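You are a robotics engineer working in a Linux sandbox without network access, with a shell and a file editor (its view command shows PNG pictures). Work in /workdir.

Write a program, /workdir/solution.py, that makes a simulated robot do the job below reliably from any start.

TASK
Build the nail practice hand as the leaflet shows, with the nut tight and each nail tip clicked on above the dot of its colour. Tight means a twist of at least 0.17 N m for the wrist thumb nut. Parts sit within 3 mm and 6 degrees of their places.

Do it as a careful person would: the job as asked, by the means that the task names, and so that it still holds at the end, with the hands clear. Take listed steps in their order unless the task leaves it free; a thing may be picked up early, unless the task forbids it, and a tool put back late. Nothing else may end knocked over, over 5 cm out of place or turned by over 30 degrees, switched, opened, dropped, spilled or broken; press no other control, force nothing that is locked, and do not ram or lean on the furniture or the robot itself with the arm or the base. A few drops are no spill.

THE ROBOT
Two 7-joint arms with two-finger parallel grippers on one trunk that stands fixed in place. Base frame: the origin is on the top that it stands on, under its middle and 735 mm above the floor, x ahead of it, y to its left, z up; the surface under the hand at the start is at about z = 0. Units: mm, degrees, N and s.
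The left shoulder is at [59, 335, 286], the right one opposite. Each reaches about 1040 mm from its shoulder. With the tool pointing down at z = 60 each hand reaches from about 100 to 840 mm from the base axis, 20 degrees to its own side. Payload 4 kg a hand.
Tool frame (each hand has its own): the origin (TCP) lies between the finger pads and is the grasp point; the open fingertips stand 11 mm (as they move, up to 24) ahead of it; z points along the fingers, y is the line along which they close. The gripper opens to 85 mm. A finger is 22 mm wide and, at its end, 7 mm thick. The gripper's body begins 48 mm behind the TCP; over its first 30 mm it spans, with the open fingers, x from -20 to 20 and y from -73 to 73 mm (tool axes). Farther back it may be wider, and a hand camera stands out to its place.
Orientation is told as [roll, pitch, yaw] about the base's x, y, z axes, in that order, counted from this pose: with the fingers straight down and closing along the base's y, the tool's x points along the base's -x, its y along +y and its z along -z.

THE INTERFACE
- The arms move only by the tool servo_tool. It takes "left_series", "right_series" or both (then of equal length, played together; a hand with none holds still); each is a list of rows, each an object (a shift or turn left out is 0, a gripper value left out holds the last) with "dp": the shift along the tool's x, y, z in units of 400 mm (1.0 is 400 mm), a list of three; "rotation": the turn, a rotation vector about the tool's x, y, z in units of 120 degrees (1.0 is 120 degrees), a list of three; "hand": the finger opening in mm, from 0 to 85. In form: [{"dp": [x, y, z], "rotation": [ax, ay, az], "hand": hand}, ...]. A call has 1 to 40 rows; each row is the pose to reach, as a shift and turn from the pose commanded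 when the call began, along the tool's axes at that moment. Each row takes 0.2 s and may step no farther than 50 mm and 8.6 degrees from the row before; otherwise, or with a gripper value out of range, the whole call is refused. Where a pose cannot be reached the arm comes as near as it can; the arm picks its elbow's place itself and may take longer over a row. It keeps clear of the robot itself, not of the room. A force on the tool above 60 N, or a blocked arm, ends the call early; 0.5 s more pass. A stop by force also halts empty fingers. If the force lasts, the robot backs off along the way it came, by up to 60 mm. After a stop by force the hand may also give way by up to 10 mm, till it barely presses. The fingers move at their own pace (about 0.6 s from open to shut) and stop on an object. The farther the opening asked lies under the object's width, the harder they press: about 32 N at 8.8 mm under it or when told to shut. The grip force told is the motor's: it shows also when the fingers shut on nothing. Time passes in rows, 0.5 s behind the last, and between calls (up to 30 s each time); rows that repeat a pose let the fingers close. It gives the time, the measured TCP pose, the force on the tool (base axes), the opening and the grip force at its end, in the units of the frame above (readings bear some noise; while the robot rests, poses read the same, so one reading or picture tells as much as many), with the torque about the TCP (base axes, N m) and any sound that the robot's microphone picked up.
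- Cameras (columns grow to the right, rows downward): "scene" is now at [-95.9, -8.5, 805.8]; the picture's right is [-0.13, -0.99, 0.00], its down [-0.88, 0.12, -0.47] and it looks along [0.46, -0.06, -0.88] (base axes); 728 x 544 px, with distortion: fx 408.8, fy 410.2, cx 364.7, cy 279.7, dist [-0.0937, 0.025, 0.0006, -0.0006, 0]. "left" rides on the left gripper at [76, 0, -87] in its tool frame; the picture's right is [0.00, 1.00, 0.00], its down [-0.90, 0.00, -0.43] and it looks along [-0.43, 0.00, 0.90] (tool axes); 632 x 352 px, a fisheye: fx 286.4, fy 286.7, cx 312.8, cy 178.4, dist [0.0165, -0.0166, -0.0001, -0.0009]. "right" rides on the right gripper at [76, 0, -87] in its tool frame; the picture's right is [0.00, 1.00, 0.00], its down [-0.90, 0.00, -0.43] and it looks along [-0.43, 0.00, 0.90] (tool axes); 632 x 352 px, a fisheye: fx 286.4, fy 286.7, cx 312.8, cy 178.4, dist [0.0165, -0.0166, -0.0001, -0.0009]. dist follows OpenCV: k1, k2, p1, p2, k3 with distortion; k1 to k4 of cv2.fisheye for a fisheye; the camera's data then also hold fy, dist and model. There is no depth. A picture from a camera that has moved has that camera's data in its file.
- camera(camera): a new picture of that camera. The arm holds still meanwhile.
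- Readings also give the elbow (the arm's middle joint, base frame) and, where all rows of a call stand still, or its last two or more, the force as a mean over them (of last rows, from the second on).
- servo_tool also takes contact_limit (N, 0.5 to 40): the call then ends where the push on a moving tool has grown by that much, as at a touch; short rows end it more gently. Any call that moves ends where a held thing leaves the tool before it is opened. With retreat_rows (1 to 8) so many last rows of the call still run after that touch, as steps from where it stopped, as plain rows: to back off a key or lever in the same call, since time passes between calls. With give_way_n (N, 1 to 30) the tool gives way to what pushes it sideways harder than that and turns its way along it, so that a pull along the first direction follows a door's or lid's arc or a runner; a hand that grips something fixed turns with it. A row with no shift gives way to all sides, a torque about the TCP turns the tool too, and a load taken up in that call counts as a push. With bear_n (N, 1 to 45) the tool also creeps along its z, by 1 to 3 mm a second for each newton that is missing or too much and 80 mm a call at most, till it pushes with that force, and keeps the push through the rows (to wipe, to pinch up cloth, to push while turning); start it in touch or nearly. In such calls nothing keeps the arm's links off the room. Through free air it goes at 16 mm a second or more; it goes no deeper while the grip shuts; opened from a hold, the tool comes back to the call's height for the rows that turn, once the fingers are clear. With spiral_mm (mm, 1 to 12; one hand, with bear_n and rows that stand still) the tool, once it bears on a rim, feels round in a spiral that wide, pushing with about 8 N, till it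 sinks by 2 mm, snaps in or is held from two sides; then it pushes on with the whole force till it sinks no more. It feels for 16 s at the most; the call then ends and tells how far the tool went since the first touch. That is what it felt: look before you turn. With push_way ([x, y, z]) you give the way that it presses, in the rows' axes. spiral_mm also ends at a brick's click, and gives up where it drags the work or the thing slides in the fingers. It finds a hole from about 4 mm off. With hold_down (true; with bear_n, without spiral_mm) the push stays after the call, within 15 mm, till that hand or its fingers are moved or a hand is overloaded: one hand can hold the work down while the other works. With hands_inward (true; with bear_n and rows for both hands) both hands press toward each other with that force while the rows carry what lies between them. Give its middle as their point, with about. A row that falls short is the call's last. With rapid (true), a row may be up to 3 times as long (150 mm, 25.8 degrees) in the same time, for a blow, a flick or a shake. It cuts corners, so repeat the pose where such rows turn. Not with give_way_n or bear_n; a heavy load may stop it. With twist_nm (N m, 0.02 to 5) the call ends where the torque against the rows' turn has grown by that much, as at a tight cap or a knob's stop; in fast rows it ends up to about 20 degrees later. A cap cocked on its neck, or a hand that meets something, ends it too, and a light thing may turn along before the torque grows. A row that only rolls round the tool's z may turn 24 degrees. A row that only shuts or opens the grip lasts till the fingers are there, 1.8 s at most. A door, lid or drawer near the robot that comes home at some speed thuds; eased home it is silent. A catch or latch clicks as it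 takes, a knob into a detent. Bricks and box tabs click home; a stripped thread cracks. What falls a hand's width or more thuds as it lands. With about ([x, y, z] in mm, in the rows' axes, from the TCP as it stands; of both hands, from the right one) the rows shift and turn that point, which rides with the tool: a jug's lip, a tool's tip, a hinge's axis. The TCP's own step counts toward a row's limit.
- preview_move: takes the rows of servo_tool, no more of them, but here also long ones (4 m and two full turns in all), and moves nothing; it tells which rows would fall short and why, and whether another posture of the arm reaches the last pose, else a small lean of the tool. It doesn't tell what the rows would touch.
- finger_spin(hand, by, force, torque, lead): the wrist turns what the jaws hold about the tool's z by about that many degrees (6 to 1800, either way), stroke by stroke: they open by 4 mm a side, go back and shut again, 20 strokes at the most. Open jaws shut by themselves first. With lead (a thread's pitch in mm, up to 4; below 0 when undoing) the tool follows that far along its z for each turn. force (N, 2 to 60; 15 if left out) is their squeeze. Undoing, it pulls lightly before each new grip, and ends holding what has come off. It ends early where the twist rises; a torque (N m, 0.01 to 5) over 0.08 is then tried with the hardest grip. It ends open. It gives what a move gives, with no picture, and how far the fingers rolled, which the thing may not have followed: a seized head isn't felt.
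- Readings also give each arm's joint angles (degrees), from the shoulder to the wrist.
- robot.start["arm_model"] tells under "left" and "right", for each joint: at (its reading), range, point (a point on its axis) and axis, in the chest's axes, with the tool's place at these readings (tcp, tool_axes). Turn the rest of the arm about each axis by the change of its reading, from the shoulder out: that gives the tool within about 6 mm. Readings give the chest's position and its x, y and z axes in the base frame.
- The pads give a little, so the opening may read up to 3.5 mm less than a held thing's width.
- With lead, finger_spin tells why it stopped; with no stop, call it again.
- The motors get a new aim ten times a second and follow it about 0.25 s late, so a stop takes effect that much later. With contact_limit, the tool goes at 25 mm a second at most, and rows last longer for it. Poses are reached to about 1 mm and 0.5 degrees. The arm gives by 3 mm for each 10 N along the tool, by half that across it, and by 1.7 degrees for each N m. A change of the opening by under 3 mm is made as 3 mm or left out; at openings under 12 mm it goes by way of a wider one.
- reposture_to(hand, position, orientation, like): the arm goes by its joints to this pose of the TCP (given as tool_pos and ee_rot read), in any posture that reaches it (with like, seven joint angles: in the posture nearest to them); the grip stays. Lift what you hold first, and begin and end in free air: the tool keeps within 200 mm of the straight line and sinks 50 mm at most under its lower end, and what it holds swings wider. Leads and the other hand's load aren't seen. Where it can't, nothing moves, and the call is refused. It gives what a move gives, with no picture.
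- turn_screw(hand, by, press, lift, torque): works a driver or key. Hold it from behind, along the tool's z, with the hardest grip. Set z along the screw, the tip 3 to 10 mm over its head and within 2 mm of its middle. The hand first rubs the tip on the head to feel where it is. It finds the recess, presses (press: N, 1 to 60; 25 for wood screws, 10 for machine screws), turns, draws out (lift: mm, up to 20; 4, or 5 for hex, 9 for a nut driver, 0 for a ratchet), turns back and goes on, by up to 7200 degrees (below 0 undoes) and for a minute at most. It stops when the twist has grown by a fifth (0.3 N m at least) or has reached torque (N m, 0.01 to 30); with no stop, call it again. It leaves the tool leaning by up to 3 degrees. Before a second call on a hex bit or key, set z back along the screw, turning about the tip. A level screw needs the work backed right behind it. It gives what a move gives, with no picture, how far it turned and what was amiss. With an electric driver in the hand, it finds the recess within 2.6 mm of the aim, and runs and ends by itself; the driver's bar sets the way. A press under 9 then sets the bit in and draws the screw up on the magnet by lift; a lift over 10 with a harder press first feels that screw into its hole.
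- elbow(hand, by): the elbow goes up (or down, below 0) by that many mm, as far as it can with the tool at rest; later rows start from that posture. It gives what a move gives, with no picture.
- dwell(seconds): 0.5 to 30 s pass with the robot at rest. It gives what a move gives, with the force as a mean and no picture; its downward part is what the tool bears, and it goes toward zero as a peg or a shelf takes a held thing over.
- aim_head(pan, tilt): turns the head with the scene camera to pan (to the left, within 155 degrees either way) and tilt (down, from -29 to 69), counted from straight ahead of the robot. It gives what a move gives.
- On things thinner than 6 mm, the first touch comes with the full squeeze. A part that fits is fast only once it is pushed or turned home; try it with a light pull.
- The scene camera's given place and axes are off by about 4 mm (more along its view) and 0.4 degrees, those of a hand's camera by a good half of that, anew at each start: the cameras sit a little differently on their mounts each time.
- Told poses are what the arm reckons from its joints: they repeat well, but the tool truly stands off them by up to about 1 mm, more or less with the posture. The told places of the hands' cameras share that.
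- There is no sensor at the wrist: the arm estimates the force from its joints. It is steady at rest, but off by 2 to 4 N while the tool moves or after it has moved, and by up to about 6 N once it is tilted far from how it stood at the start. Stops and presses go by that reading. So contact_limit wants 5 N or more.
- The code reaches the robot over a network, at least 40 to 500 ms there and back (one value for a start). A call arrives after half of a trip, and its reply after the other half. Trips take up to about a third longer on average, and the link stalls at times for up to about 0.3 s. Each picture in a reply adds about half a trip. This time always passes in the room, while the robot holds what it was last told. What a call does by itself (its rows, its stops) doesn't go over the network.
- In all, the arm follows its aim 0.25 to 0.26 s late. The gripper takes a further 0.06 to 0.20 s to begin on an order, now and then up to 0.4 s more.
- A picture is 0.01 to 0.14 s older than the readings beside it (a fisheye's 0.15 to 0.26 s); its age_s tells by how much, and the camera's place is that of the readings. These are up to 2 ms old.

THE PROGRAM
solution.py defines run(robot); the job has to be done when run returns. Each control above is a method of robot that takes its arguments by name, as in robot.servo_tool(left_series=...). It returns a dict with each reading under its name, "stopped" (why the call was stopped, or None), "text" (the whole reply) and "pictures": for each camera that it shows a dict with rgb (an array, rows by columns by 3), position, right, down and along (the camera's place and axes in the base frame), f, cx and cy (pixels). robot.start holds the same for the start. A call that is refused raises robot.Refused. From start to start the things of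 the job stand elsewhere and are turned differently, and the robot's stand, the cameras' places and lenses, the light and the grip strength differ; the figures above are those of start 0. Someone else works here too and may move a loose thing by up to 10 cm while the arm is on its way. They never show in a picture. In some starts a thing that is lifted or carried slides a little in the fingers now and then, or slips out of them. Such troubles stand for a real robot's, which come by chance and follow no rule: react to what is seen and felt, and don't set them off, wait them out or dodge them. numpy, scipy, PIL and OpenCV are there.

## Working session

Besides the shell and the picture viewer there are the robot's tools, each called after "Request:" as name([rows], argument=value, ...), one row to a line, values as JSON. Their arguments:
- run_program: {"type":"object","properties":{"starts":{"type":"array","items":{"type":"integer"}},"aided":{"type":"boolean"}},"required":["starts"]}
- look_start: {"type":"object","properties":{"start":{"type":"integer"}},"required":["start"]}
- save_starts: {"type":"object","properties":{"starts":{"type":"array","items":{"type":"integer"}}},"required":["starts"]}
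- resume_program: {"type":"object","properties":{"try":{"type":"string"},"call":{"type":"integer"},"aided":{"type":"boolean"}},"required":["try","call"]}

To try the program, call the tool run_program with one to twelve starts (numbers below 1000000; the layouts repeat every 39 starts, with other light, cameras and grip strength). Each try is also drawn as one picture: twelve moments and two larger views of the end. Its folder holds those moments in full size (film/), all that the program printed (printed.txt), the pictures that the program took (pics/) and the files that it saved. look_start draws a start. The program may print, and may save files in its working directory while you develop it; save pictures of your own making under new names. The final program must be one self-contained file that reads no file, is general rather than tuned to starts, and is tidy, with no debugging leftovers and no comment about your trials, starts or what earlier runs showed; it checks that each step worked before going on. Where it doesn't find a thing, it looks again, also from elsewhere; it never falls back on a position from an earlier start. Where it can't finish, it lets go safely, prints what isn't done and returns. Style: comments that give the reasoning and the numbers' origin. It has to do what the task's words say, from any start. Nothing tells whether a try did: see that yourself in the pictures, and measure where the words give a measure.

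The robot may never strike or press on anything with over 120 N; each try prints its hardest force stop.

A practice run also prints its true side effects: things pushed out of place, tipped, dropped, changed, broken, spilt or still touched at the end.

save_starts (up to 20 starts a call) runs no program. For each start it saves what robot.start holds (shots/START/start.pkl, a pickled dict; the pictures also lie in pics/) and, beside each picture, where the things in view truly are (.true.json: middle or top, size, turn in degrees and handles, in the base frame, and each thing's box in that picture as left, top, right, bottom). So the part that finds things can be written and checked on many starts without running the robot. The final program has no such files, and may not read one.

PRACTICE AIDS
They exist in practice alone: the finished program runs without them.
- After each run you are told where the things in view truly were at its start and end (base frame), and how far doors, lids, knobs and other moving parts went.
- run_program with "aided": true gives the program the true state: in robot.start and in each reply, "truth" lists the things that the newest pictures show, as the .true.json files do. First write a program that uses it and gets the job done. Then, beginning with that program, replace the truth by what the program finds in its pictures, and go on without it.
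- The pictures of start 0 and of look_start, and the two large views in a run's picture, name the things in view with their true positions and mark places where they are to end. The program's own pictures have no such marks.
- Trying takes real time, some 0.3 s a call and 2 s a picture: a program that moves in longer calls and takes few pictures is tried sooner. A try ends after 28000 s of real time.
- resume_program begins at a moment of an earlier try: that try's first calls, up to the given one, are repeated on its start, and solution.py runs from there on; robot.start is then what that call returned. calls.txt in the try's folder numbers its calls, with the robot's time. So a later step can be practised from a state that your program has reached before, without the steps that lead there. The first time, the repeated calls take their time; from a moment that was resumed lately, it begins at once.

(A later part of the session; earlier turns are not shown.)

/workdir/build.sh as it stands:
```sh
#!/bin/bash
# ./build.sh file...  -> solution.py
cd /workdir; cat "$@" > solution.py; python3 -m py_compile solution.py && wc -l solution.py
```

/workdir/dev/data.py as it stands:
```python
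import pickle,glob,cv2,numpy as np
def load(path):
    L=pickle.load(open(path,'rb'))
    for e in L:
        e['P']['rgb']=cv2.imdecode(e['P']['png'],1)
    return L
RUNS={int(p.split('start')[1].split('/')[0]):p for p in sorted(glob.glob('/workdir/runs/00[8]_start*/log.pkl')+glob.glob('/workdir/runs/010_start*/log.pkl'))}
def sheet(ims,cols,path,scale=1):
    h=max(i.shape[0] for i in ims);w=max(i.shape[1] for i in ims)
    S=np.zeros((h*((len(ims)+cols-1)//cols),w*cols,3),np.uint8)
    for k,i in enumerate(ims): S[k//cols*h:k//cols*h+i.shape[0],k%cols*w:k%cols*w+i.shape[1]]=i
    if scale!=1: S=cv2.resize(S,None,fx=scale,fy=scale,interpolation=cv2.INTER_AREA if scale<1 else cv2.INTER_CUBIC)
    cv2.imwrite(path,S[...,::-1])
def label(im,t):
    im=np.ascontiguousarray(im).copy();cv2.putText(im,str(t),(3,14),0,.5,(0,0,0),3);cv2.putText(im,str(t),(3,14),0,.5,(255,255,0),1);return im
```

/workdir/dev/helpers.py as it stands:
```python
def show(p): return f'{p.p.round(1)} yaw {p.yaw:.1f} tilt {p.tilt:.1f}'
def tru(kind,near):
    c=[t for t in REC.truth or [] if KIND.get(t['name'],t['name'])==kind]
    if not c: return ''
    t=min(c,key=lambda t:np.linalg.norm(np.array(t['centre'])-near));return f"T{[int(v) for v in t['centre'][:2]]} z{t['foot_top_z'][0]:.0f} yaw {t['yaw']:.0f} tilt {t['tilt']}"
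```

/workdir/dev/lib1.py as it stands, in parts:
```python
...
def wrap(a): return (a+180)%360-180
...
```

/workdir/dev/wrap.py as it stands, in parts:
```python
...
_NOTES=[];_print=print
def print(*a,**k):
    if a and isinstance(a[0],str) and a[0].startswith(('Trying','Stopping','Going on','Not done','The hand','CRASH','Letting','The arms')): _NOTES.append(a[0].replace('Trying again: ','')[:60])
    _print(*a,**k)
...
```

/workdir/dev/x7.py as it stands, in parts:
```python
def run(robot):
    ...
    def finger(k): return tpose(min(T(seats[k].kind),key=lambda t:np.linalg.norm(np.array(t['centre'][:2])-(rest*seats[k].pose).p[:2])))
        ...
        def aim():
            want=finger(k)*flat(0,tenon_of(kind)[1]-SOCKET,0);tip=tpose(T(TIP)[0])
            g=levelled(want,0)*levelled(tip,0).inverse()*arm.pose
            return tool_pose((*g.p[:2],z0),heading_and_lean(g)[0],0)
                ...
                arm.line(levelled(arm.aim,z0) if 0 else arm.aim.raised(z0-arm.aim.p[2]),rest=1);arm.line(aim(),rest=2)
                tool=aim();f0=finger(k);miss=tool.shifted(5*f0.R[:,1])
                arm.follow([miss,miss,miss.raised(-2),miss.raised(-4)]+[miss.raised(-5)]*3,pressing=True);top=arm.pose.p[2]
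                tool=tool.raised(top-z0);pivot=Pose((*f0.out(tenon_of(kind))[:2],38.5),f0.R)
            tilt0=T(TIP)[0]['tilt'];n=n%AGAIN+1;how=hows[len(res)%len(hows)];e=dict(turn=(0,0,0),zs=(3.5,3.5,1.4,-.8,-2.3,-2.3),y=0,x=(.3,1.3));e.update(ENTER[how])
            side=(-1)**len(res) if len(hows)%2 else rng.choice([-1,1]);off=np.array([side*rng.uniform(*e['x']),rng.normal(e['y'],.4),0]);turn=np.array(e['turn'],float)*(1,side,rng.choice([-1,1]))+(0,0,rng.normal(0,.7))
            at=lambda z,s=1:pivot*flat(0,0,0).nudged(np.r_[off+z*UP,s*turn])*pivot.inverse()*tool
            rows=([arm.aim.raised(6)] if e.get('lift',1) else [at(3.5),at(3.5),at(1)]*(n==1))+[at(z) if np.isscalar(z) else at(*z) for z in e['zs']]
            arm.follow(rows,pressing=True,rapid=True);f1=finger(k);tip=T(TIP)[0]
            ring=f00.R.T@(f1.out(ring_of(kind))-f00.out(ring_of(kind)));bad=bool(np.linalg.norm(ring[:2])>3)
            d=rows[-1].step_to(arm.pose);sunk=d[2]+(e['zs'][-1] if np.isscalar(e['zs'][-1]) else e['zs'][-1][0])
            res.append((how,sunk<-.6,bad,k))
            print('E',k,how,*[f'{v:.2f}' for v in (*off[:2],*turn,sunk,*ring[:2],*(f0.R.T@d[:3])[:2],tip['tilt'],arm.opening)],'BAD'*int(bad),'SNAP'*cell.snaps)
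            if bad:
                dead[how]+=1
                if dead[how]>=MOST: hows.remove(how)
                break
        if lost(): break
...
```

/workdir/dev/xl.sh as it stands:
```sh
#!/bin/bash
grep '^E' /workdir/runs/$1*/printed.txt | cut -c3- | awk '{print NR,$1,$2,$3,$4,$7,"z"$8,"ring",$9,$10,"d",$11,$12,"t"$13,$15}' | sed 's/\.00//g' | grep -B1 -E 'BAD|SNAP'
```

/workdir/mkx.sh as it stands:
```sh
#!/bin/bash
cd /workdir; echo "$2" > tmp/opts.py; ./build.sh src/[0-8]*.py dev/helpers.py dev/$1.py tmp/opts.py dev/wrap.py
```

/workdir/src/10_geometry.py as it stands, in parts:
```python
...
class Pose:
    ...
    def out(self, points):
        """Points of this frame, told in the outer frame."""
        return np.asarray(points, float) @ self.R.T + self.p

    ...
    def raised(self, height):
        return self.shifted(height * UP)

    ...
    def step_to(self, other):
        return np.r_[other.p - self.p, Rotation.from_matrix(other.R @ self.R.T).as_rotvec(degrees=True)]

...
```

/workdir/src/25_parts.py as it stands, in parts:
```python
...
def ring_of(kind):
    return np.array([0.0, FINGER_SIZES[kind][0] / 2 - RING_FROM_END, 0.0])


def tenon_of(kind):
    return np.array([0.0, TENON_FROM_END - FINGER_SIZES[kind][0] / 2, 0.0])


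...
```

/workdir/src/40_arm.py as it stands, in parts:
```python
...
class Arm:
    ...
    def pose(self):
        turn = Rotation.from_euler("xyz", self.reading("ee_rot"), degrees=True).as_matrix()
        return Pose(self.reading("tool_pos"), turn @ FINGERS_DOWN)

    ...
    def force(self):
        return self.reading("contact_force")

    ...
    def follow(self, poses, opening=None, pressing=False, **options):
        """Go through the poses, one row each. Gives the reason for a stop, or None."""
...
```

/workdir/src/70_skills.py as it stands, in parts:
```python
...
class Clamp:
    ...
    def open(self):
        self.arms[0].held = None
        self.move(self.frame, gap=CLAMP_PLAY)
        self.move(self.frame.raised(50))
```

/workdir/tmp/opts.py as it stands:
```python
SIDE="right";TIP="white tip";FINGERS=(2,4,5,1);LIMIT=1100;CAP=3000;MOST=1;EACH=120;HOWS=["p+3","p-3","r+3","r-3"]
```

```bash
cd /workdir; python3 - <<'EOF'
s=open('dev/x7.py').read()
s=s.replace("            arm.follow(rows,pressing=True,rapid=True);f1=finger(k);tip=T(TIP)[0]\n","""            if globals().get('STEPS'):
                trace=[]
                for name,part in [('up',[arm.aim.raised(6)]*2),('over',[at(3.5),at(3.5),at(1),at(1)])]+[(z,[at(z)]) for z in STEPS]:
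                    F0=arm.force;arm.follow(part,pressing=True);f1=finger(k);tip=T(TIP)[0]
                    mv=[(f00.R.T@(f1.out(q)-f00.out(q)))[:2] for q in (ring_of(kind),tenon_of(kind))]
                    trace.append(f"S {name} z{arm.pose.p[2]-top:.1f} ring {mv[0]} ten {mv[1]} fz{f1.p[2]:.0f} d {(f0.R.T@part[-1].step_to(arm.pose)[:3])} F {arm.force@f0.R} tip t{tip['tilt']} y{wrap(tip['yaw']-f00.yaw):.0f}")
                if any(np.linalg.norm(eval(t.split('ring ')[1].split(' ten')[0].replace('[ ','[').replace('  ',' ').replace('  ',' ').replace(' ]',']').replace(' ',',').replace('[,','[')))>2.5 for t in trace): print('\\n'.join(trace))
            else: arm.follow(rows,pressing=True,rapid=True)
            f1=finger(k);tip=T(TIP)[0]
""")
s=s.replace("""np.linalg.norm(eval(t.split('ring ')[1].split(' ten')[0].replace('[ ','[').replace('  ',' ').replace('  ',' ').replace(' ]',']').replace(' ',',').replace('[,','[')))>2.5""","""np.linalg.norm([float(v) for v in t.split('ring [')[1].split(']')[0].split()])>2.5""")
open('dev/x7.py','w').write(s)
EOF
./mkx.sh x7 'SIDE="right";TIP="white tip";FINGERS=(2,4,5,1);LIMIT=700;CAP=3000;MOST=3;EACH=120;HOWS=["r+3","r-3","p-3"];STEPS=(.4,0,-.4,-.8,-1.2,-1.6,-2,-2.3)'
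```

```text
2829 solution.py
```

Request:
resume_program(try="031_start5", call=476, aided=true)

```text
start 5: the program ran to its end; ended at 1334 s after 204 calls; force stops 0; side effects: nh tip1 is still touched; picture: runs/054_start5/film.png
truly, at the start (base frame, mm): practice hand rest middle [292.0, 207.0, 31.0], turned -84.0 degrees; palm piece middle [422.0, 454.0, 16.0], turned -86.0 degrees; practice thumb middle [394.0, -144.0, 12.0], turned -89.0 degrees; practice finger middle [393.0, 21.0, 12.0], turned 93.0 degrees; practice long finger middle [409.0, -95.0, 12.0], turned -89.0 degrees; practice finger middle [403.0, -193.0, 12.0], turned -89.0 degrees; practice little finger middle [395.0, -46.0, 12.0], turned -89.0 degrees; hand back piece middle [367.0, 599.0, 10.0], turned 75.0 degrees; red nail tip middle [175.0, -241.0, 4.0], turned 41.0 degrees; white nail tip middle [273.0, -186.0, 8.0], turned 13.0 degrees; pink nail tip middle [312.0, -7.0, 8.0], turned -144.0 degrees; purple nail tip middle [306.0, -96.0, 8.0], turned -89.0 degrees; teal nail tip middle [315.0, -164.0, 8.0], turned 172.0 degrees; wrist thumb nut middle [247.0, 557.0, 7.0], turned 157.0 degrees; finger parts tray middle [376.0, -95.0, 5.0], turned -89.0 degrees; practice hand leaflet middle [647.0, 175.0, 133.0], turned -91.0 degrees
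truly, at the end (base frame, mm): practice hand rest middle [292.0, 207.0, 31.0], turned -84.0 degrees; palm piece middle [337.0, 223.0, 26.0], turned -85.0 degrees; practice thumb middle [329.0, 161.0, 34.0], turned -27.0 degrees; practice finger middle [254.0, 237.0, 34.0], turned -91.0 degrees; practice long finger middle [244.0, 206.0, 34.0], turned -73.0 degrees; practice finger middle [266.0, 171.0, 34.0], turned -73.0 degrees; practice little finger middle [271.0, 269.0, 34.0], turned -101.0 degrees; hand back piece middle [337.0, 223.0, 44.0], turned -84.0 degrees; red nail tip middle [316.0, 137.0, 41.0], turned -28.0 degrees; white nail tip middle [239.0, 277.0, 42.0], turned -110.0 degrees; pink nail tip middle [312.0, -7.0, 8.0], turned -144.0 degrees; purple nail tip middle [306.0, -96.0, 8.0], turned -89.0 degrees; teal nail tip middle [315.0, -164.0, 8.0], turned 172.0 degrees; wrist thumb nut middle [370.0, 231.0, 57.0], turned 71.0 degrees; palm parts tray middle [386.0, 518.0, 5.0], turned -86.0 degrees; finger parts tray middle [376.0, -95.0, 5.0], turned -89.0 degrees
                                                                                                                                                                                                                                                                                                                                                                                                                                                                                                                                                                                                                                                                                                                                                                                                                                                                                                                                                                                                                                                                                                                                                                                                                                                                                                                                             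                                                                                                                                                                                                                                                                                                                                                                                                                                                                                                                                                                                                                                                                                                                                                                                                                                                                                                                                                                                                                                                                                                                                                            .
{'r+3': (6, 6, 0), 'r-3': (6, 6, 3), 'p-3': (6, 6, 1)}
calls 205 real 641 cpu 1 t 1334.3
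```

```bash
cd /workdir; grep -E '^S|BAD|Error' runs/054*/printed.txt | cut -c1-150 | head -48; grep -c '^E' runs/054*/printed.txt
```

```text
S up z4.4 ring [-0.6 -0. ] ten [0.6 0. ] fz26 d [-0.3  0.2  0.7] F [0.1 2.  1.7] tip t3 y0
S over z1.4 ring [-0.6 -0. ] ten [0.6 0. ] fz26 d [-0.4  0.1  0.4] F [1.  2.7 1.8] tip t3 y-1
S 0.4 z0.1 ring [-0.6 -0. ] ten [0.6 0. ] fz26 d [-0.2 -0.  -0.3] F [0.9 2.8 1.6] tip t3 y-1
S 0 z0.3 ring [-0.6 -0. ] ten [0.6 0. ] fz26 d [-0.3  0.   0.3] F [0.7 2.7 1.5] tip t3 y-1
S -0.4 z-0.6 ring [12.3 -1.2] ten [-0.7  0. ] fz26 d [-0.6 -0.2 -0.2] F [0.6 2.  1.4] tip t3 y-1
S -0.8 z-0.5 ring [12.3 -1.2] ten [-0.7  0. ] fz26 d [-0.5 -0.1  0.3] F [0.8 2.1 1.5] tip t3 y-1
S -1.2 z-0.5 ring [12.3 -1.2] ten [-0.7  0. ] fz26 d [-0.5 -0.1  0.7] F [0.7 2.2 1.4] tip t3 y-1
S -1.6 z-1.8 ring [12.3 -1.2] ten [-0.7  0. ] fz26 d [-0.5  0.  -0.2] F [0.6 2.3 1.8] tip t3 y-1
S -2 z-1.6 ring [12.3 -1.2] ten [-0.7  0. ] fz26 d [-0.5  0.   0.4] F [0.5 2.1 1.8] tip t3 y-1
S -2.3 z-1.7 ring [12.3 -1.2] ten [-0.7  0. ] fz26 d [-0.6 -0.1  0.6] F [0.4 2.  1.7] tip t3 y-1
E 2 r-3 -0.71 -0.12 0.00 3.00 -0.47 -1.68 12.29 -1.25 -0.60 -0.07 3.00 13.90 BAD 
S up z4.0 ring [0. 0.] ten [0. 0.] fz26 d [-0.7  0.1  0. ] F [-0.9  0.4  2.1] tip t0 y0
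S over z1.0 ring [0. 0.] ten [0. 0.] fz26 d [ 0.2  0.  -0. ] F [-1.5  0.4  2.2] tip t3 y0
S 0.4 z-0.1 ring [ 0.1 -2. ] ten [ 0.1 -2. ] fz26 d [-0.6 -0.9 -0.5] F [-2.  -2.5  2.7] tip t3 y0
S 0 z0.1 ring [6.1 1. ] ten [0.2 1.2] fz26 d [-0.6  0.2  0.1] F [-1.   1.4  2.3] tip t3 y0
S -0.4 z0.2 ring [5.1 0.9] ten [-0.8  1.2] fz27 d [-0.7  0.1  0.6] F [-1.6  1.7  2.8] tip t3 y0
S -0.8 z-1.0 ring [5.1 0.9] ten [-0.8  1.2] fz26 d [-0.7 -0.2 -0.2] F [-1.6  1.5  2.2] tip t3 y0
S -1.2 z-0.9 ring [5.1 0.9] ten [-0.8  1.2] fz27 d [-0.7 -0.4  0.3] F [-1.1  0.9  1.2] tip t2 y0
S -1.6 z-1.3 ring [ 0.6 -0. ] ten [-0.6  0. ] fz26 d [-0.9 -0.7  0.3] F [-0.3 -0.2  1. ] tip t2 y0
S -2 z-1.9 ring [ 0.6 -0. ] ten [-0.6  0. ] fz26 d [-0.4 -0.6  0.1] F [-0.2  0.1  2.1] tip t2 y0
S -2.3 z-1.9 ring [ 0.6 -0. ] ten [-0.6  0. ] fz26 d [-0.3 -0.6  0.4] F [-0.1  0.2  2.1] tip t2 y0
S up z3.3 ring [1. 0.] ten [1. 0.] fz26 d [-0.2 -0.6 -0.4] F [-0.8  0.9  1. ] tip t3 y1
S over z1.2 ring [1. 0.] ten [1. 0.] fz26 d [ 0.4 -0.8  0.2] F [-0.7  0.6  1. ] tip t3 y1
S 0.4 z0.3 ring [1. 0.] ten [1. 0.] fz26 d [ 0.2 -0.8 -0.1] F [-1.2  0.6  1.2] tip t3 y1
S 0 z0.5 ring [1. 0.] ten [1. 0.] fz26 d [ 0.2 -0.8  0.5] F [-1.2  0.8  1.4] tip t3 y1
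S -0.4 z-0.4 ring [4.3 0.1] ten [1.9 0.1] fz26 d [ 0.3 -0.8  0. ] F [-0.8  0.3  2.5] tip t2 y1
S -0.8 z-0.7 ring [ 0.7 -1. ] ten [-0.5 -1. ] fz26 d [ 0.2 -0.9  0.1] F [-1.3  0.9  1.4] tip t2 y1
S -1.2 z-0.7 ring [ 0.7 -1. ] ten [-0.5 -1. ] fz26 d [ 0.2 -0.9  0.5] F [-1.2  0.9  1.4] tip t2 y1
S -1.6 z-1.8 ring [ 0.7 -1. ] ten [-0.5 -1. ] fz26 d [ 0.2 -0.8 -0.2] F [-1.   1.   1.9] tip t2 y1
S -2 z-1.6 ring [ 0.7 -1. ] ten [-0.5 -1. ] fz26 d [ 0.2 -0.7  0.4] F [-1.   1.   1.8] tip t2 y1
S -2.3 z-1.6 ring [ 0.7 -1. ] ten [-0.5 -1. ] fz26 d [ 0.2 -0.7  0.7] F [-1.1  0.9  2. ] tip t2 y1
S up z4.3 ring [1.6 0. ] ten [0.4 0. ] fz26 d [ 0.4 -0.7  0.6] F [-0.8  1.3  1. ] tip t3 y1
S over z1.5 ring [1.6 0. ] ten [0.4 0. ] fz26 d [ 0.2 -0.7  0.5] F [-1.2  1.4  1.8] tip t1 y0
S 0.4 z0.4 ring [1.6 0. ] ten [0.4 0. ] fz26 d [ 0.1 -0.6  0. ] F [-0.9  1.1  1.6] tip t1 y0
S 0 z0.6 ring [1.6 0. ] ten [0.4 0. ] fz26 d [ 0.1 -0.6  0.6] F [-0.9  1.   1.4] tip t1 y0
S -0.4 z-0.3 ring [-2.9  0.9] ten [0.6 1. ] fz26 d [-0.4  0.7  0.1] F [-1.9  2.4  1.7] tip t2 y0
S -0.8 z-0.1 ring [-2.9  0.9] ten [0.6 1. ] fz27 d [-0.3  0.2  0.7] F [-1.7  3.3  1.2] tip t2 y0
S -1.2 z-0.4 ring [-2.9  0.9] ten [0.6 1. ] fz26 d [-0.4  0.4  0.8] F [-3.2  4.1  0.7] tip t2 y0
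S -1.6 z-1.0 ring [-2.3  0.9] ten [0.1 1. ] fz26 d [-0.6 -0.2  0.6] F [-3.2  4.2  0.7] tip t2 y0
S -2 z-1.0 ring [-2.3  0.9] ten [0.1 1. ] fz26 d [-0.5 -0.3  1. ] F [-3.2  4.2  0.8] tip t2 y0
S -2.3 z-1.9 ring [-2.3  0.9] ten [0.1 1. ] fz26 d [-0.5 -0.1  0.4] F [-3.   4.4  0.7] tip t2 y0
S up z3.8 ring [-2.3  0.9] ten [0.1 1. ] fz26 d [ 0.4 -1.1  0.1] F [-0.7  1.6  1.4] tip t1 y0
S over z0.9 ring [-2.3  0.9] ten [0.1 1. ] fz26 d [ 0.2 -0.6 -0.1] F [-0.7  1.2  2.1] tip t1 y1
S 0.4 z0.3 ring [-3.3  0.9] ten [-0.9  0.9] fz26 d [ 0.3  0.3 -0.1] F [-0.3  3.3  2. ] tip t1 y1
S 0 z0.3 ring [-3.3  0.9] ten [-0.9  0.9] fz26 d [0.2 0.1 0.3] F [-0.6  3.9  2.1] tip t1 y1
S -0.4 z0.3 ring [-3.3  0.9] ten [-0.9  0.9] fz26 d [0.2 0.1 0.7] F [-0.5  3.7  1.8] tip t1 y1
S -0.8 z-0.8 ring [-3.3  0.9] ten [-0.9  0.9] fz26 d [0.2 0.1 0. ] F [-0.3  3.8  1.7] tip t1 y1
S -1.2 z-0.9 ring [-3.3  0.9] ten [-0.9  0.9] fz26 d [0.2 0.1 0.3] F [-0.1  3.6  2. ] tip t1 y1
18
```

```bash
cd /workdir; python3 - <<'EOF'
s=open('dev/x7.py').read()
s=s.replace("            else: arm.follow(rows,pressing=True,rapid=True)\n","""            elif 'high' in e:
                arm.follow([arm.aim.raised(20)]*2+[at(e['high'])]*2,pressing=True,rapid=True);f1=finger(k)
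                if np.linalg.norm((f1.out(ring_of(kind))-f00.out(ring_of(kind)))[:2])>3: print('E',k,'exit BAD');_NOTES.append('exit');break
                rows=[at(z) for z in e['zs']];arm.follow(rows,pressing=True,rapid=True)
            else: arm.follow(rows,pressing=True,rapid=True)
""")
s+="""ENTER.update({f'F{h}':dict(turn=(0,-3,0),x=(.4,1.1),high=h,zs=(-1.5,-1.5)) for h in (14,40)})
"""
open('dev/x7.py','w').write(s)
EOF
./mkx.sh x7 'SIDE="right";TIP="white tip";FINGERS=(2,4,5,1);LIMIT=800;CAP=3000;MOST=4;EACH=30;HOWS=["F40"]'
```

```text
2834 solution.py
```

Request:
resume_program(try="031_start5", call=476, aided=true)

```text
start 5: the program ran to its end; ended at 1188 s after 51 calls; force stops 0; side effects: nh tip1 is still touched; picture: runs/055_start5/film.png
truly, at the start (base frame, mm): practice hand rest middle [292.0, 207.0, 31.0], turned -84.0 degrees; palm piece middle [422.0, 454.0, 16.0], turned -86.0 degrees; practice thumb middle [394.0, -144.0, 12.0], turned -89.0 degrees; practice finger middle [393.0, 21.0, 12.0], turned 93.0 degrees; practice long finger middle [409.0, -95.0, 12.0], turned -89.0 degrees; practice finger middle [403.0, -193.0, 12.0], turned -89.0 degrees; practice little finger middle [395.0, -46.0, 12.0], turned -89.0 degrees; hand back piece middle [367.0, 599.0, 10.0], turned 75.0 degrees; red nail tip middle [175.0, -241.0, 4.0], turned 41.0 degrees; white nail tip middle [273.0, -186.0, 8.0], turned 13.0 degrees; pink nail tip middle [312.0, -7.0, 8.0], turned -144.0 degrees; purple nail tip middle [306.0, -96.0, 8.0], turned -89.0 degrees; teal nail tip middle [315.0, -164.0, 8.0], turned 172.0 degrees; wrist thumb nut middle [247.0, 557.0, 7.0], turned 157.0 degrees; finger parts tray middle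 [376.0, -95.0, 5.0], turned -89.0 degrees; practice hand leaflet middle [647.0, 175.0, 133.0], turned -91.0 degrees
truly, at the end (base frame, mm): practice hand rest middle [292.0, 207.0, 31.0], turned -84.0 degrees; palm piece middle [337.0, 223.0, 26.0], turned -85.0 degrees; practice thumb middle [329.0, 161.0, 34.0], turned -27.0 degrees; practice finger middle [255.0, 238.0, 35.0], turned -92.0 degrees; practice long finger middle [247.0, 205.0, 34.0], turned -77.0 degrees; practice finger middle [263.0, 176.0, 34.0], turned -62.0 degrees; practice little finger middle [268.0, 268.0, 34.0], turned -110.0 degrees; hand back piece middle [337.0, 223.0, 44.0], turned -83.0 degrees; red nail tip middle [316.0, 137.0, 41.0], turned -28.0 degrees; white nail tip middle [219.0, 239.0, 42.0], turned -92.0 degrees; pink nail tip middle [312.0, -7.0, 8.0], turned -144.0 degrees; purple nail tip middle [306.0, -96.0, 8.0], turned -89.0 degrees; teal nail tip middle [315.0, -164.0, 8.0], turned 172.0 degrees; wrist thumb nut middle [370.0, 231.0, 57.0], turned 71.0 degrees; palm parts tray middle [386.0, 518.0, 5.0], turned -86.0 degrees; finger parts tray middle [376.0, -95.0, 5.0], turned -89.0 degrees
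                                                                                                                                                                                                                                                                                                                                                                                                                                                                                                                                                                                                                                                                                                                                                                                                                                                                                                                                                                                                                                                                                                                                                                                                                                                                                                                                                                                                                                                                                                                                                                                                                                                                                                                                                                                                                                                                                                                                                                                                                                                                                                                                                                                                                                                                                                                                                                                                                                                                                                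                                        .
{'F40': (14, 13, 1)}SNAP
calls 52 real 127 cpu 1 t 1188.0
```

```bash
cd /workdir; dev/xl.sh 055; grep -E '^(E|T|L)' runs/055*/printed.txt | awk '{if($1!="E"){printf "%s%d ",$1,$2} else {if($2!=k){k=$2;printf " [%s]",k};printf "%.0f%s ",-10*$9,($16=="BAD"?"!":"")}} END{print ""}'
```

```text
12 2 F40 -0.85 0.22 -0.52 z-0.58 ring 0.16 -0.89 d -0.44 -0.20 t8 
13 2 F40 0.96 0.02 0.79 z-1.56 ring -4.30 0.85 d -0.02 0.47 t1 BAD
14 4 F40 -0.55 -0.23 0.16 z-1.66 ring 0.63 -0.01 d 0.19 -0.31 t5 SNAP
 [2]16 16 12 17 14 16 14 19 14 8 10 6 T6 L0 16!  [4]17 
```

```bash
cd /workdir; cat src/55_look.py | sed -n 1,400p | grep -n "def \|^class" | head -30; sed -n 66,200p src/50_cell.py; grep -n "^def fit" -A62 src/20_vision.py | sed -n 1,100p
```

```text
9:def scene_pictures(cell):
18:def survey(cell):
47:def calibrate(cell, arm):
63:    def rest_at(x):
66:    def misses(x):  # the mounts are off by about 2 mm and 0.2 degrees, and each posture by 0.4 mm
79:def read_dots(cell, pictures):
93:def take_stock(cell, picture, but=None):
116:def glance(cell, point, distance):
124:def how_it_lies(pictures, part, kinds):
126:    def best(guesses):
139:def examine(cell, part, pictures=()):
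163:def look_for_fallen(cell, picture, kind):
175:def search(cell, kinds, distances):
180:    def missing():
        self.bounds = ConvexHull(np.vstack(spots)[:, :2]).equations

    def beyond_bounds(self, points):
        return (points[..., :2] @ self.bounds[:, :2].T + self.bounds[:, 2]).max(-1)

    def distance_to_leaflet(self, points):
        if self.leaflet is None:
            return np.full(len(points), np.inf)
        return SHAPES["leaflet"][0].distance(self.leaflet.into(points))

    def is_open(self, points, margin):
        """For each point, whether it lies over open table."""
        points = points * (1, 1, 0) + UP
        distances = [solid.distance(points) for solid in SHAPES["robot"]] + [self.distance_to_leaflet(points)]
        return (np.min(distances, 0) > margin) & (self.beyond_bounds(points) < -40)

    def distance_to_room(self, points, side):
        """For the arm's bulk: table, walls, the head's mast, the other arm's post, leaflet and furniture."""
        distances = [points[:, 2] + 8, SIDE_LIMIT - np.abs(points[:, 1]), post_distance(points, (0, 0), 53, 62),
                     box_distance(points, (-60, -28, 60), (79, 28, 114)),
                     box_distance(points, (-150, -25, 100), (15, 25, 900)),
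                     post_distance(points, shoulder_of(side)[:2] * (1, -1), 70, 400), self.distance_to_leaflet(points)]
        if self.bounds is not None:
            distances.append(np.maximum(-self.beyond_bounds(points), points[:, 2] - FURNITURE_TOP))
        return np.min(distances, 0)

    def distance_to_work(self, points):
        """From the room that the finished hand and its nut take up."""
        if self.rest is None:
            return np.full(len(points), np.inf)
        palm, stud = (self.rest * PALM_ON_REST).out([(0, 0, 0), (*PIN_HOLES[1], 0)])[:, :2]
        return np.minimum(post_distance(points, palm, 60, REST_TOP + BLOCK_TOP + BACK_TOP),
                          post_distance(points, stud, 13, STUD_TOP + 3))

    def passing_height(self, point):
        """Jaws and load travel at least so high: over the loose parts, and near the rest over its stud."""
        away = 0 if self.rest is None else outside(self.rest, REST_SIZE, point)
        return 6 + np.interp(away, [80, 160], [STUD_TOP, TRAY_FLOOR + PEG_TOP])

    def gap(self, points, but=None):
        """The least distance of the points from anything on the table, up to 10 mm."""
        least = 10.0
        for pose, solids in self.things(but):
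            local = pose.into(points)
            low, high = local.min(0) - least, local.max(0) + least
            for solid in solids:
                if solid.planes is not None and (solid.low < high).all() and (solid.high > low).all():
                    least = min(least, solid.distance(local).min())
        return least

    def photo(self, arm):
        data = self.robot.camera(camera=arm.side)["pictures"][arm.side]
        arm.glare += 0.2 * ((data["rgb"][:230, 100:-100, 1] >= 250).mean() - arm.glare)  # the part above the jaws
        blinds = [(each.pose, jaw_solids(each.opening)) for each in self.arms]
        blinds += [(self.leaflet, SHAPES["leaflet"]), (flat(0, 0, 0), SHAPES["robot"])]
        return Picture(data, arm.mount, blinds + ([(arm.pose * arm.held.pose, SHAPES[arm.held.kind])] if arm.held else []))

    def two_views(self, arm, hover, points, opening=None):
        """Pictures from straight above the points and then from `hover`: together they also tell heights."""
        heading, middle = toward(heading_and_lean(hover)[0]), points.mean(0)
        over = middle + heading * max(((points - middle) @ heading).max() - 18, 0)  # the picture ends soon on that side
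        pictures = []
        for share, lift in itertools.product((1.0, 0.5), (0, 35)):
            above = hover.shifted(share * (over - hover.out(CAMERA_ON_TOOL)) * (1, 1, 0)).raised(lift)
            above = above.raised(max(self.passing_height(above.p) - arm.lowest(above, opening or arm.opening), 0))
            if np.isfinite(arm.discomfort(above, opening or arm.opening)) and self.reach(arm, above, opening):
                pictures.append(self.photo(arm))
                break
        self.go(arm, hover, opening)
        return pictures + [self.photo(arm)]

    def masked(self, pictures, point, but):
        """The pictures without what the things round the point hide."""
        near = [(pose, solids) for pose, solids in self.things(but) if np.linalg.norm(pose.p - point) < 260]
        return [picture.behind(near) for picture in pictures]

    def measure(self, pictures, part, guess, spread, reach, **options):
        return fit(self.masked(pictures, guess.p, part), SHAPES[part.kind], guess, spread, reach, **options)

    def reach(self, arm, tool, opening=None):
        """Travel, with the other arm out of the way. Gives whether the arm got there."""
        self.other_than(arm).park()
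        for _ in range(2):
            if arm.is_twisted:
                arm.park()
            arrived = arm.travel(tool, opening)
            if not arm.is_twisted:
                break
        return arrived

    def go(self, arm, tool, opening=None):
        if not self.reach(arm, tool, opening):
            arm.setbacks.append(tool.R)
            raise Trouble(f"the {arm.side} arm finds no way to {tool.p.round()}")

    def viewpoint(self, arm, point, distance, headings):
        """(cost, tool pose) that shows the point from as straight above as the arm manages."""
        best = np.inf, None
        for heading, slant, off_tool in itertools.product(headings, (0, 15, -15, 30, 45, 55), (12, 25)):
            # The line of sight slants out from the vertical, and lies `off_tool` degrees off the tool's z.
            tool = tool_pose((0, 0, 0), heading, slant + off_tool)
            sight = np.sin(np.radians(slant)) * toward(heading) - np.cos(np.radians(slant)) * UP
            tool = tool.shifted(point - distance * sight - tool.out(CAMERA_ON_TOOL))
            cost = abs(slant) / 5 + abs(wrap(heading - heading_and_lean(arm.aim)[0])) / 120
            if cost < best[0] and arm.lowest(tool, WIDE_OPEN) > self.passing_height(tool.p) + 10:
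                best = min(best, (cost + arm.discomfort(tool), tool), key=lambda pair: pair[0])
        return best

    def look_at(self, point, distance):
        """A picture of the point by the arm that gets there more easily; None if neither does."""
        views = [(arm, *self.viewpoint(arm, point, distance, range(0, 360, 30))) for arm in self.arms]
        arm, _, tool = min(views, key=lambda view: view[1] + np.linalg.norm(view[0].pose.p - point) / 250)
        return self.photo(arm) if tool and self.reach(arm, tool, WIDE_OPEN) else None

    def check_rest(self, pictures):
        """Measure the rest. A view that shows little of it only confirms its place."""
        pictures = self.masked(pictures, self.rest.p, "rest")
        found = fit(pictures, SHAPES["rest"], self.rest, level_spread(3, 1.0, 1.5), reach=5)
        if found.match < 0.75:
            found = best_of([found, fit_near(pictures, SHAPES["rest"], self.rest)])
        print("  rest", show(found.pose), f"{found.match:.2f} {found.seen:.2f}", tru("practice hand rest", self.rest.p))  # DEV
        if found.match < 0.5:
            raise Trouble("the rest is not where it was")
        if found.match > 0.75 or differ(found.pose, self.rest, 5, 2):
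            self.rest = levelled(found.pose, 0)
        return found

    def confirm_rest(self, pictures):
        """The rest's pose as these pictures have it, provided that the plans made for it still hold."""
        before, found = self.rest, self.check_rest(pictures)
        if differ(self.rest, before, 12, 5):
            raise Trouble("the rest has been moved")
        return found.pose
241:def fit(pictures, solids, guess, spread, reach=4.0, axes=np.eye(3)):
242-    """Shift and turn a shape until its outline lies on the edges of the pictures.
243-
244-    `spread` tells how far it may be from the guess (3 shifts and 3 turns, along `axes`);
245-    `reach` (mm) how far from the outline edges are looked for at first.
246-    """
247-    # Bright colours bleed outward by up to a pixel, so each tint's outline may also swell as a whole.
248-    tints = sorted({solid.tint for solid in solids if solid.tint is not None})
249-    spread = np.r_[np.maximum(spread, 1e-3), [0.25] * len(tints)]
250-
251-    def moved(step):
252-        return guess.nudged(np.r_[axes @ step[:3], axes @ step[3:6]])
253-
254-    step = np.zeros(len(spread))
255-    for share in (1.0, 1.0, 0.6, 0.3, 0.0, 0.0):
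256-        reaches = [max(share * reach / picture.scale_at(guess.p), 2.0) for picture in pictures]
257-        sets = [find_edges(picture, solids, moved(step), r) for picture, r in zip(pictures, reaches)]
258-        sets = [edges for edges in sets if edges]
259-        if not sets:
260-            return Fit(guess)
261-        weights = np.concatenate([edges.weights for edges in sets])
262-        pieces = [solids[k] for edges in sets for k in edges.pieces]
263-        swells = np.array([6 + tints.index(piece.tint) for piece in pieces])
264-
265-        def misses(step):
266-            pose = moved(step)
267-            return np.concatenate([edges.misses(pose) for edges in sets]) + step[swells]
268-
269-        miss = misses(step)
270-        slopes = np.stack([misses(step + 0.05 * e) - miss for e in np.eye(len(step))], 1) / 0.05
271-        for _ in range(3):  # Gauss-Newton; an edge far from the others' consensus counts less and less
272-            trust = weights / (1 + (miss / (0.5 * max(reaches))) ** 2) ** 2
273-            step = step - np.linalg.solve((slopes.T * trust) @ slopes + np.diag(spread ** -2.0),
274-                                          (slopes.T * trust) @ miss + step / spread ** 2)
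275-            miss = misses(step)
276-    return Fit(moved(step), match=weights @ np.exp(-0.5 * miss ** 2) / sum(piece.weight for piece in pieces),
277-               seen=len(pieces) / (len(pieces) + sum(edges.hidden for edges in sets)),
278-               scatter=np.sqrt((weights @ np.minimum(miss ** 2, 0.5) + 0.5) / (weights.sum() + 1)), edges=sets)
```

```bash
cd /workdir; grep -E "touch|base|in hand|^-- mount .* tip" runs/037_start40/printed.txt | tail -14 | cut -c1-220; cat dev/lib.py | head -45
```

```text
  touch [ 0.2  0.7  2.2 -0.1 -0.  -0.3] [-0.7 -0.7  4.8] 0
  touch [ 0.   0.5  0.7 -0.1 -0.   0.2] [-0.4 -1.7  1.7] 0
-- mount purple tip [('right', [118.0, 0.0])] None 499
  base finger [ 0.8  0.4  0.7 -0.   0.  -0.7] 0.94 0.50 T[299, 255] z26 yaw -96 tilt 0 [297.6 255.9  26.4] yaw -96.4 tilt 0.0
  in hand [-0.7 -0.4 -0. ] [0. 0. 0.] 0.83 0.50 0.36 [261.1 259.5  70.6] yaw -95.8 tilt 0.4 T[261, 259] z70 yaw -96 tilt 0
  in hand [-0.7 -0.5 -0. ] [ 0.1  0.  -0. ] 0.84 0.50 0.35 [261.1 259.6  70.6] yaw -95.8 tilt 0.4 T[261, 259] z70 yaw -96 tilt 0
  touch [ 0.2  0.3  3.3 -0.  -0.1 -0.1] [ 0.3 -2.   4.3] 0
  touch [ 0.4  0.3  1.7 -0.  -0.1 -0.1] [-1.4  0.7  3.4] 0
-- mount teal tip [('right', [87.0, 0.0])] None 533
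  base little finger [ 0.9  0.5  0.3 -0.   0.   0. ] 0.90 0.48 T[314, 285] z26 yaw -113 tilt 0 [312.9 286.4  26.3] yaw -112.7 tilt 0.0
  in hand [0.4 0.7 0. ] [-0.  -0.   0.2] 0.95 0.48 0.30 [286.5 297.8  69.8] yaw -112.7 tilt 0.0 T[288, 297] z69 yaw -113 tilt 0
  in hand [0.4 0.8 0. ] [-0.  -0.2  0.3] 0.94 0.55 0.32 [286.5 297.9  69.8] yaw -112.6 tilt 0.2 T[288, 297] z69 yaw -113 tilt 0
  touch [-0.1  0.3  3.3 -0.1 -0.1  0. ] [ 0.2 -0.9  4.9] 0
  touch [ 0.2  0.4  1.5 -0.  -0.   0. ] [-0.7 -0.6  1.3] 0
import sys,glob;sys.path.insert(0,'/workdir/dev')
for _f in sorted(glob.glob('/workdir/src/[0-8]*.py')): exec(compile(open(_f).read(),_f,'exec'))
from data import *
import pickle,os
def tpose(t): return flat(t['centre'][0],t['centre'][1],t['foot_top_z'][0],t['yaw'])
def toolpose(e):
    s=e['cam'];r=e['read'];return Pose(r[s+'_tool_pos'],Rotation.from_euler('xyz',r[s+'_ee_rot'],degrees=True).as_matrix()@FINGERS_DOWN)
MOUNT=pickle.load(open('/workdir/tmp/mount.pkl','rb')) if os.path.exists('/workdir/tmp/mount.pkl') else {}
def pic(e,s=None):
    b=[] if e['cam']=='scene' else [(toolpose(e),jaw_solids(e['read'][e['cam']+'_opening']))]
    return Picture(e['P'],MOUNT.get((s,e['cam']),np.zeros(6)),b)
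def crop(p,centre,half,zoom,edges=(),pose=None,pts=()):
    c=p.pixels(np.asarray(centre,float));h=half/p.scale_at(np.asarray(centre,float));z=zoom/(2*h)
    M=np.array([[z,0,zoom/2-z*c[0]],[0,z,zoom/2-z*c[1]]]);im=cv2.warpAffine(p.rgb,M,(zoom,zoom),flags=cv2.INTER_CUBIC).clip(0,255).astype(np.uint8)
    def dot(uv,col):
        for q in (uv*z+M[:,2]).reshape(-1,2): cv2.circle(im,tuple(int(v) for v in q*16),16,col,-1,cv2.LINE_AA,4)
    for e in edges:
        if e.picture is p:
            dot(p.pixels(pose.out(e.points)),(0,0,255));dot(e.found[e.weights>.3],(0,200,0))
    for q in pts: dot(p.pixels(q),(255,0,255))
    return im
def loadlog(run):
    L=pickle.load(open(f'/workdir/runs/{run}/log.pkl','rb'))
    for n,k,r in L:
        for P in (r.get('pictures') or {}).values(): P['rgb']=cv2.imdecode(P['png'],1)
    return L
def logpics(L,mounts=None):
    out=[];read=L[0][2]
    for i,(n,k,r) in enumerate(L):
        if 'left_tool_pos' in r: read=r
        if n=='camera' and 'pictures' in r:
            cam=k['camera'];e={'cam':cam,'read':read,'P':r['pictures'][cam]}
            b=[] if cam=='scene' else [(toolpose(e),jaw_solids(read[cam+'_opening']))]
            out.append((i,cam,Picture(e['P'],(mounts or {}).get(cam,np.zeros(6)),b),r.get('truth'),read))
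    return out
def mounts_of(run):
    out={}
    for l in open(f'/workdir/runs/{run}/printed.txt'):
        if l.startswith('mount '): out[l.split()[1]]=np.array(l[l.index('[')+1:l.index(']')].split(),float)[:6]
    return out
KIND={'palm piece':'palm','hand back piece':'back','wrist thumb nut':'nut','practice thumb':'thumb','practice finger':'finger','practice long finger':'long finger','practice little finger':'little finger',**{c+' nail tip':c+' tip' for c in('red','pink','purple','teal','white')}}
```

```bash
cd /workdir; wc -l src/*.py; ls dev; ls runs | tail -30
```

```text
    30 src/00_head.py
   123 src/10_geometry.py
   278 src/20_vision.py
   170 src/25_parts.py
   358 src/30_find.py
   354 src/40_arm.py
   198 src/50_cell.py
   201 src/55_look.py
   132 src/60_grips.py
   157 src/65_plan.py
   316 src/70_skills.py
   226 src/75_mount.py
   178 src/80_job.py
  2721 total
_a.py
_b.py
_j.py
_v.py
_w.py
_x.py
_y.py
_z.py
avg.py
ba.py
ba2.py
cal.py
calls.py
collect.py
data.py
drops.py
dump.py
ed.py
elbowstat.py
entry.py
geo.py
handset.py
handstat.py
helpers.py
hist.py
kin.py
lay.py
leaf.py
lib.py
lib0.py
lib1.py
m1.py
m2.py
m3.py
m4.py
m5.py
restv.py
resume.py
resume2.py
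sf2.py
sf3.py
sf4.py
sf5.py
sf6.py
shapefit.py
sheet.py
sitstat.py
slips.py
t_fall.py
t_fallplan.py
t_find.py
t_hand.py
t_how.py
t_plan.py
t_route.py
t_scene.py
t_socket.py
t_survey.py
t_tip.py
th.sh
tiperr.py
tips.py
tipset.py
tipstat.py
turns.py
twist.py
undef.py
v1.py
v2.py
v3.py
verdict.py
wrap.py
x1.py
x2.py
x3.py
x4.py
x5.py
x6.py
x7.py
xbase.py
xl.sh
037_start40
037_start42
037_start44
037_start46
037_start48
037_start50
037_start54
037_start56
037_start58
037_start59
037_start60
037_start62
038_start5
039_start5
040_start5
041_start5
042_start5
043_start5
044_start5
045_start5
046_start5
047_start5
048_start5
049_start5
050_start5
051_start5
052_start5
053_start5
054_start5
055_start5
```

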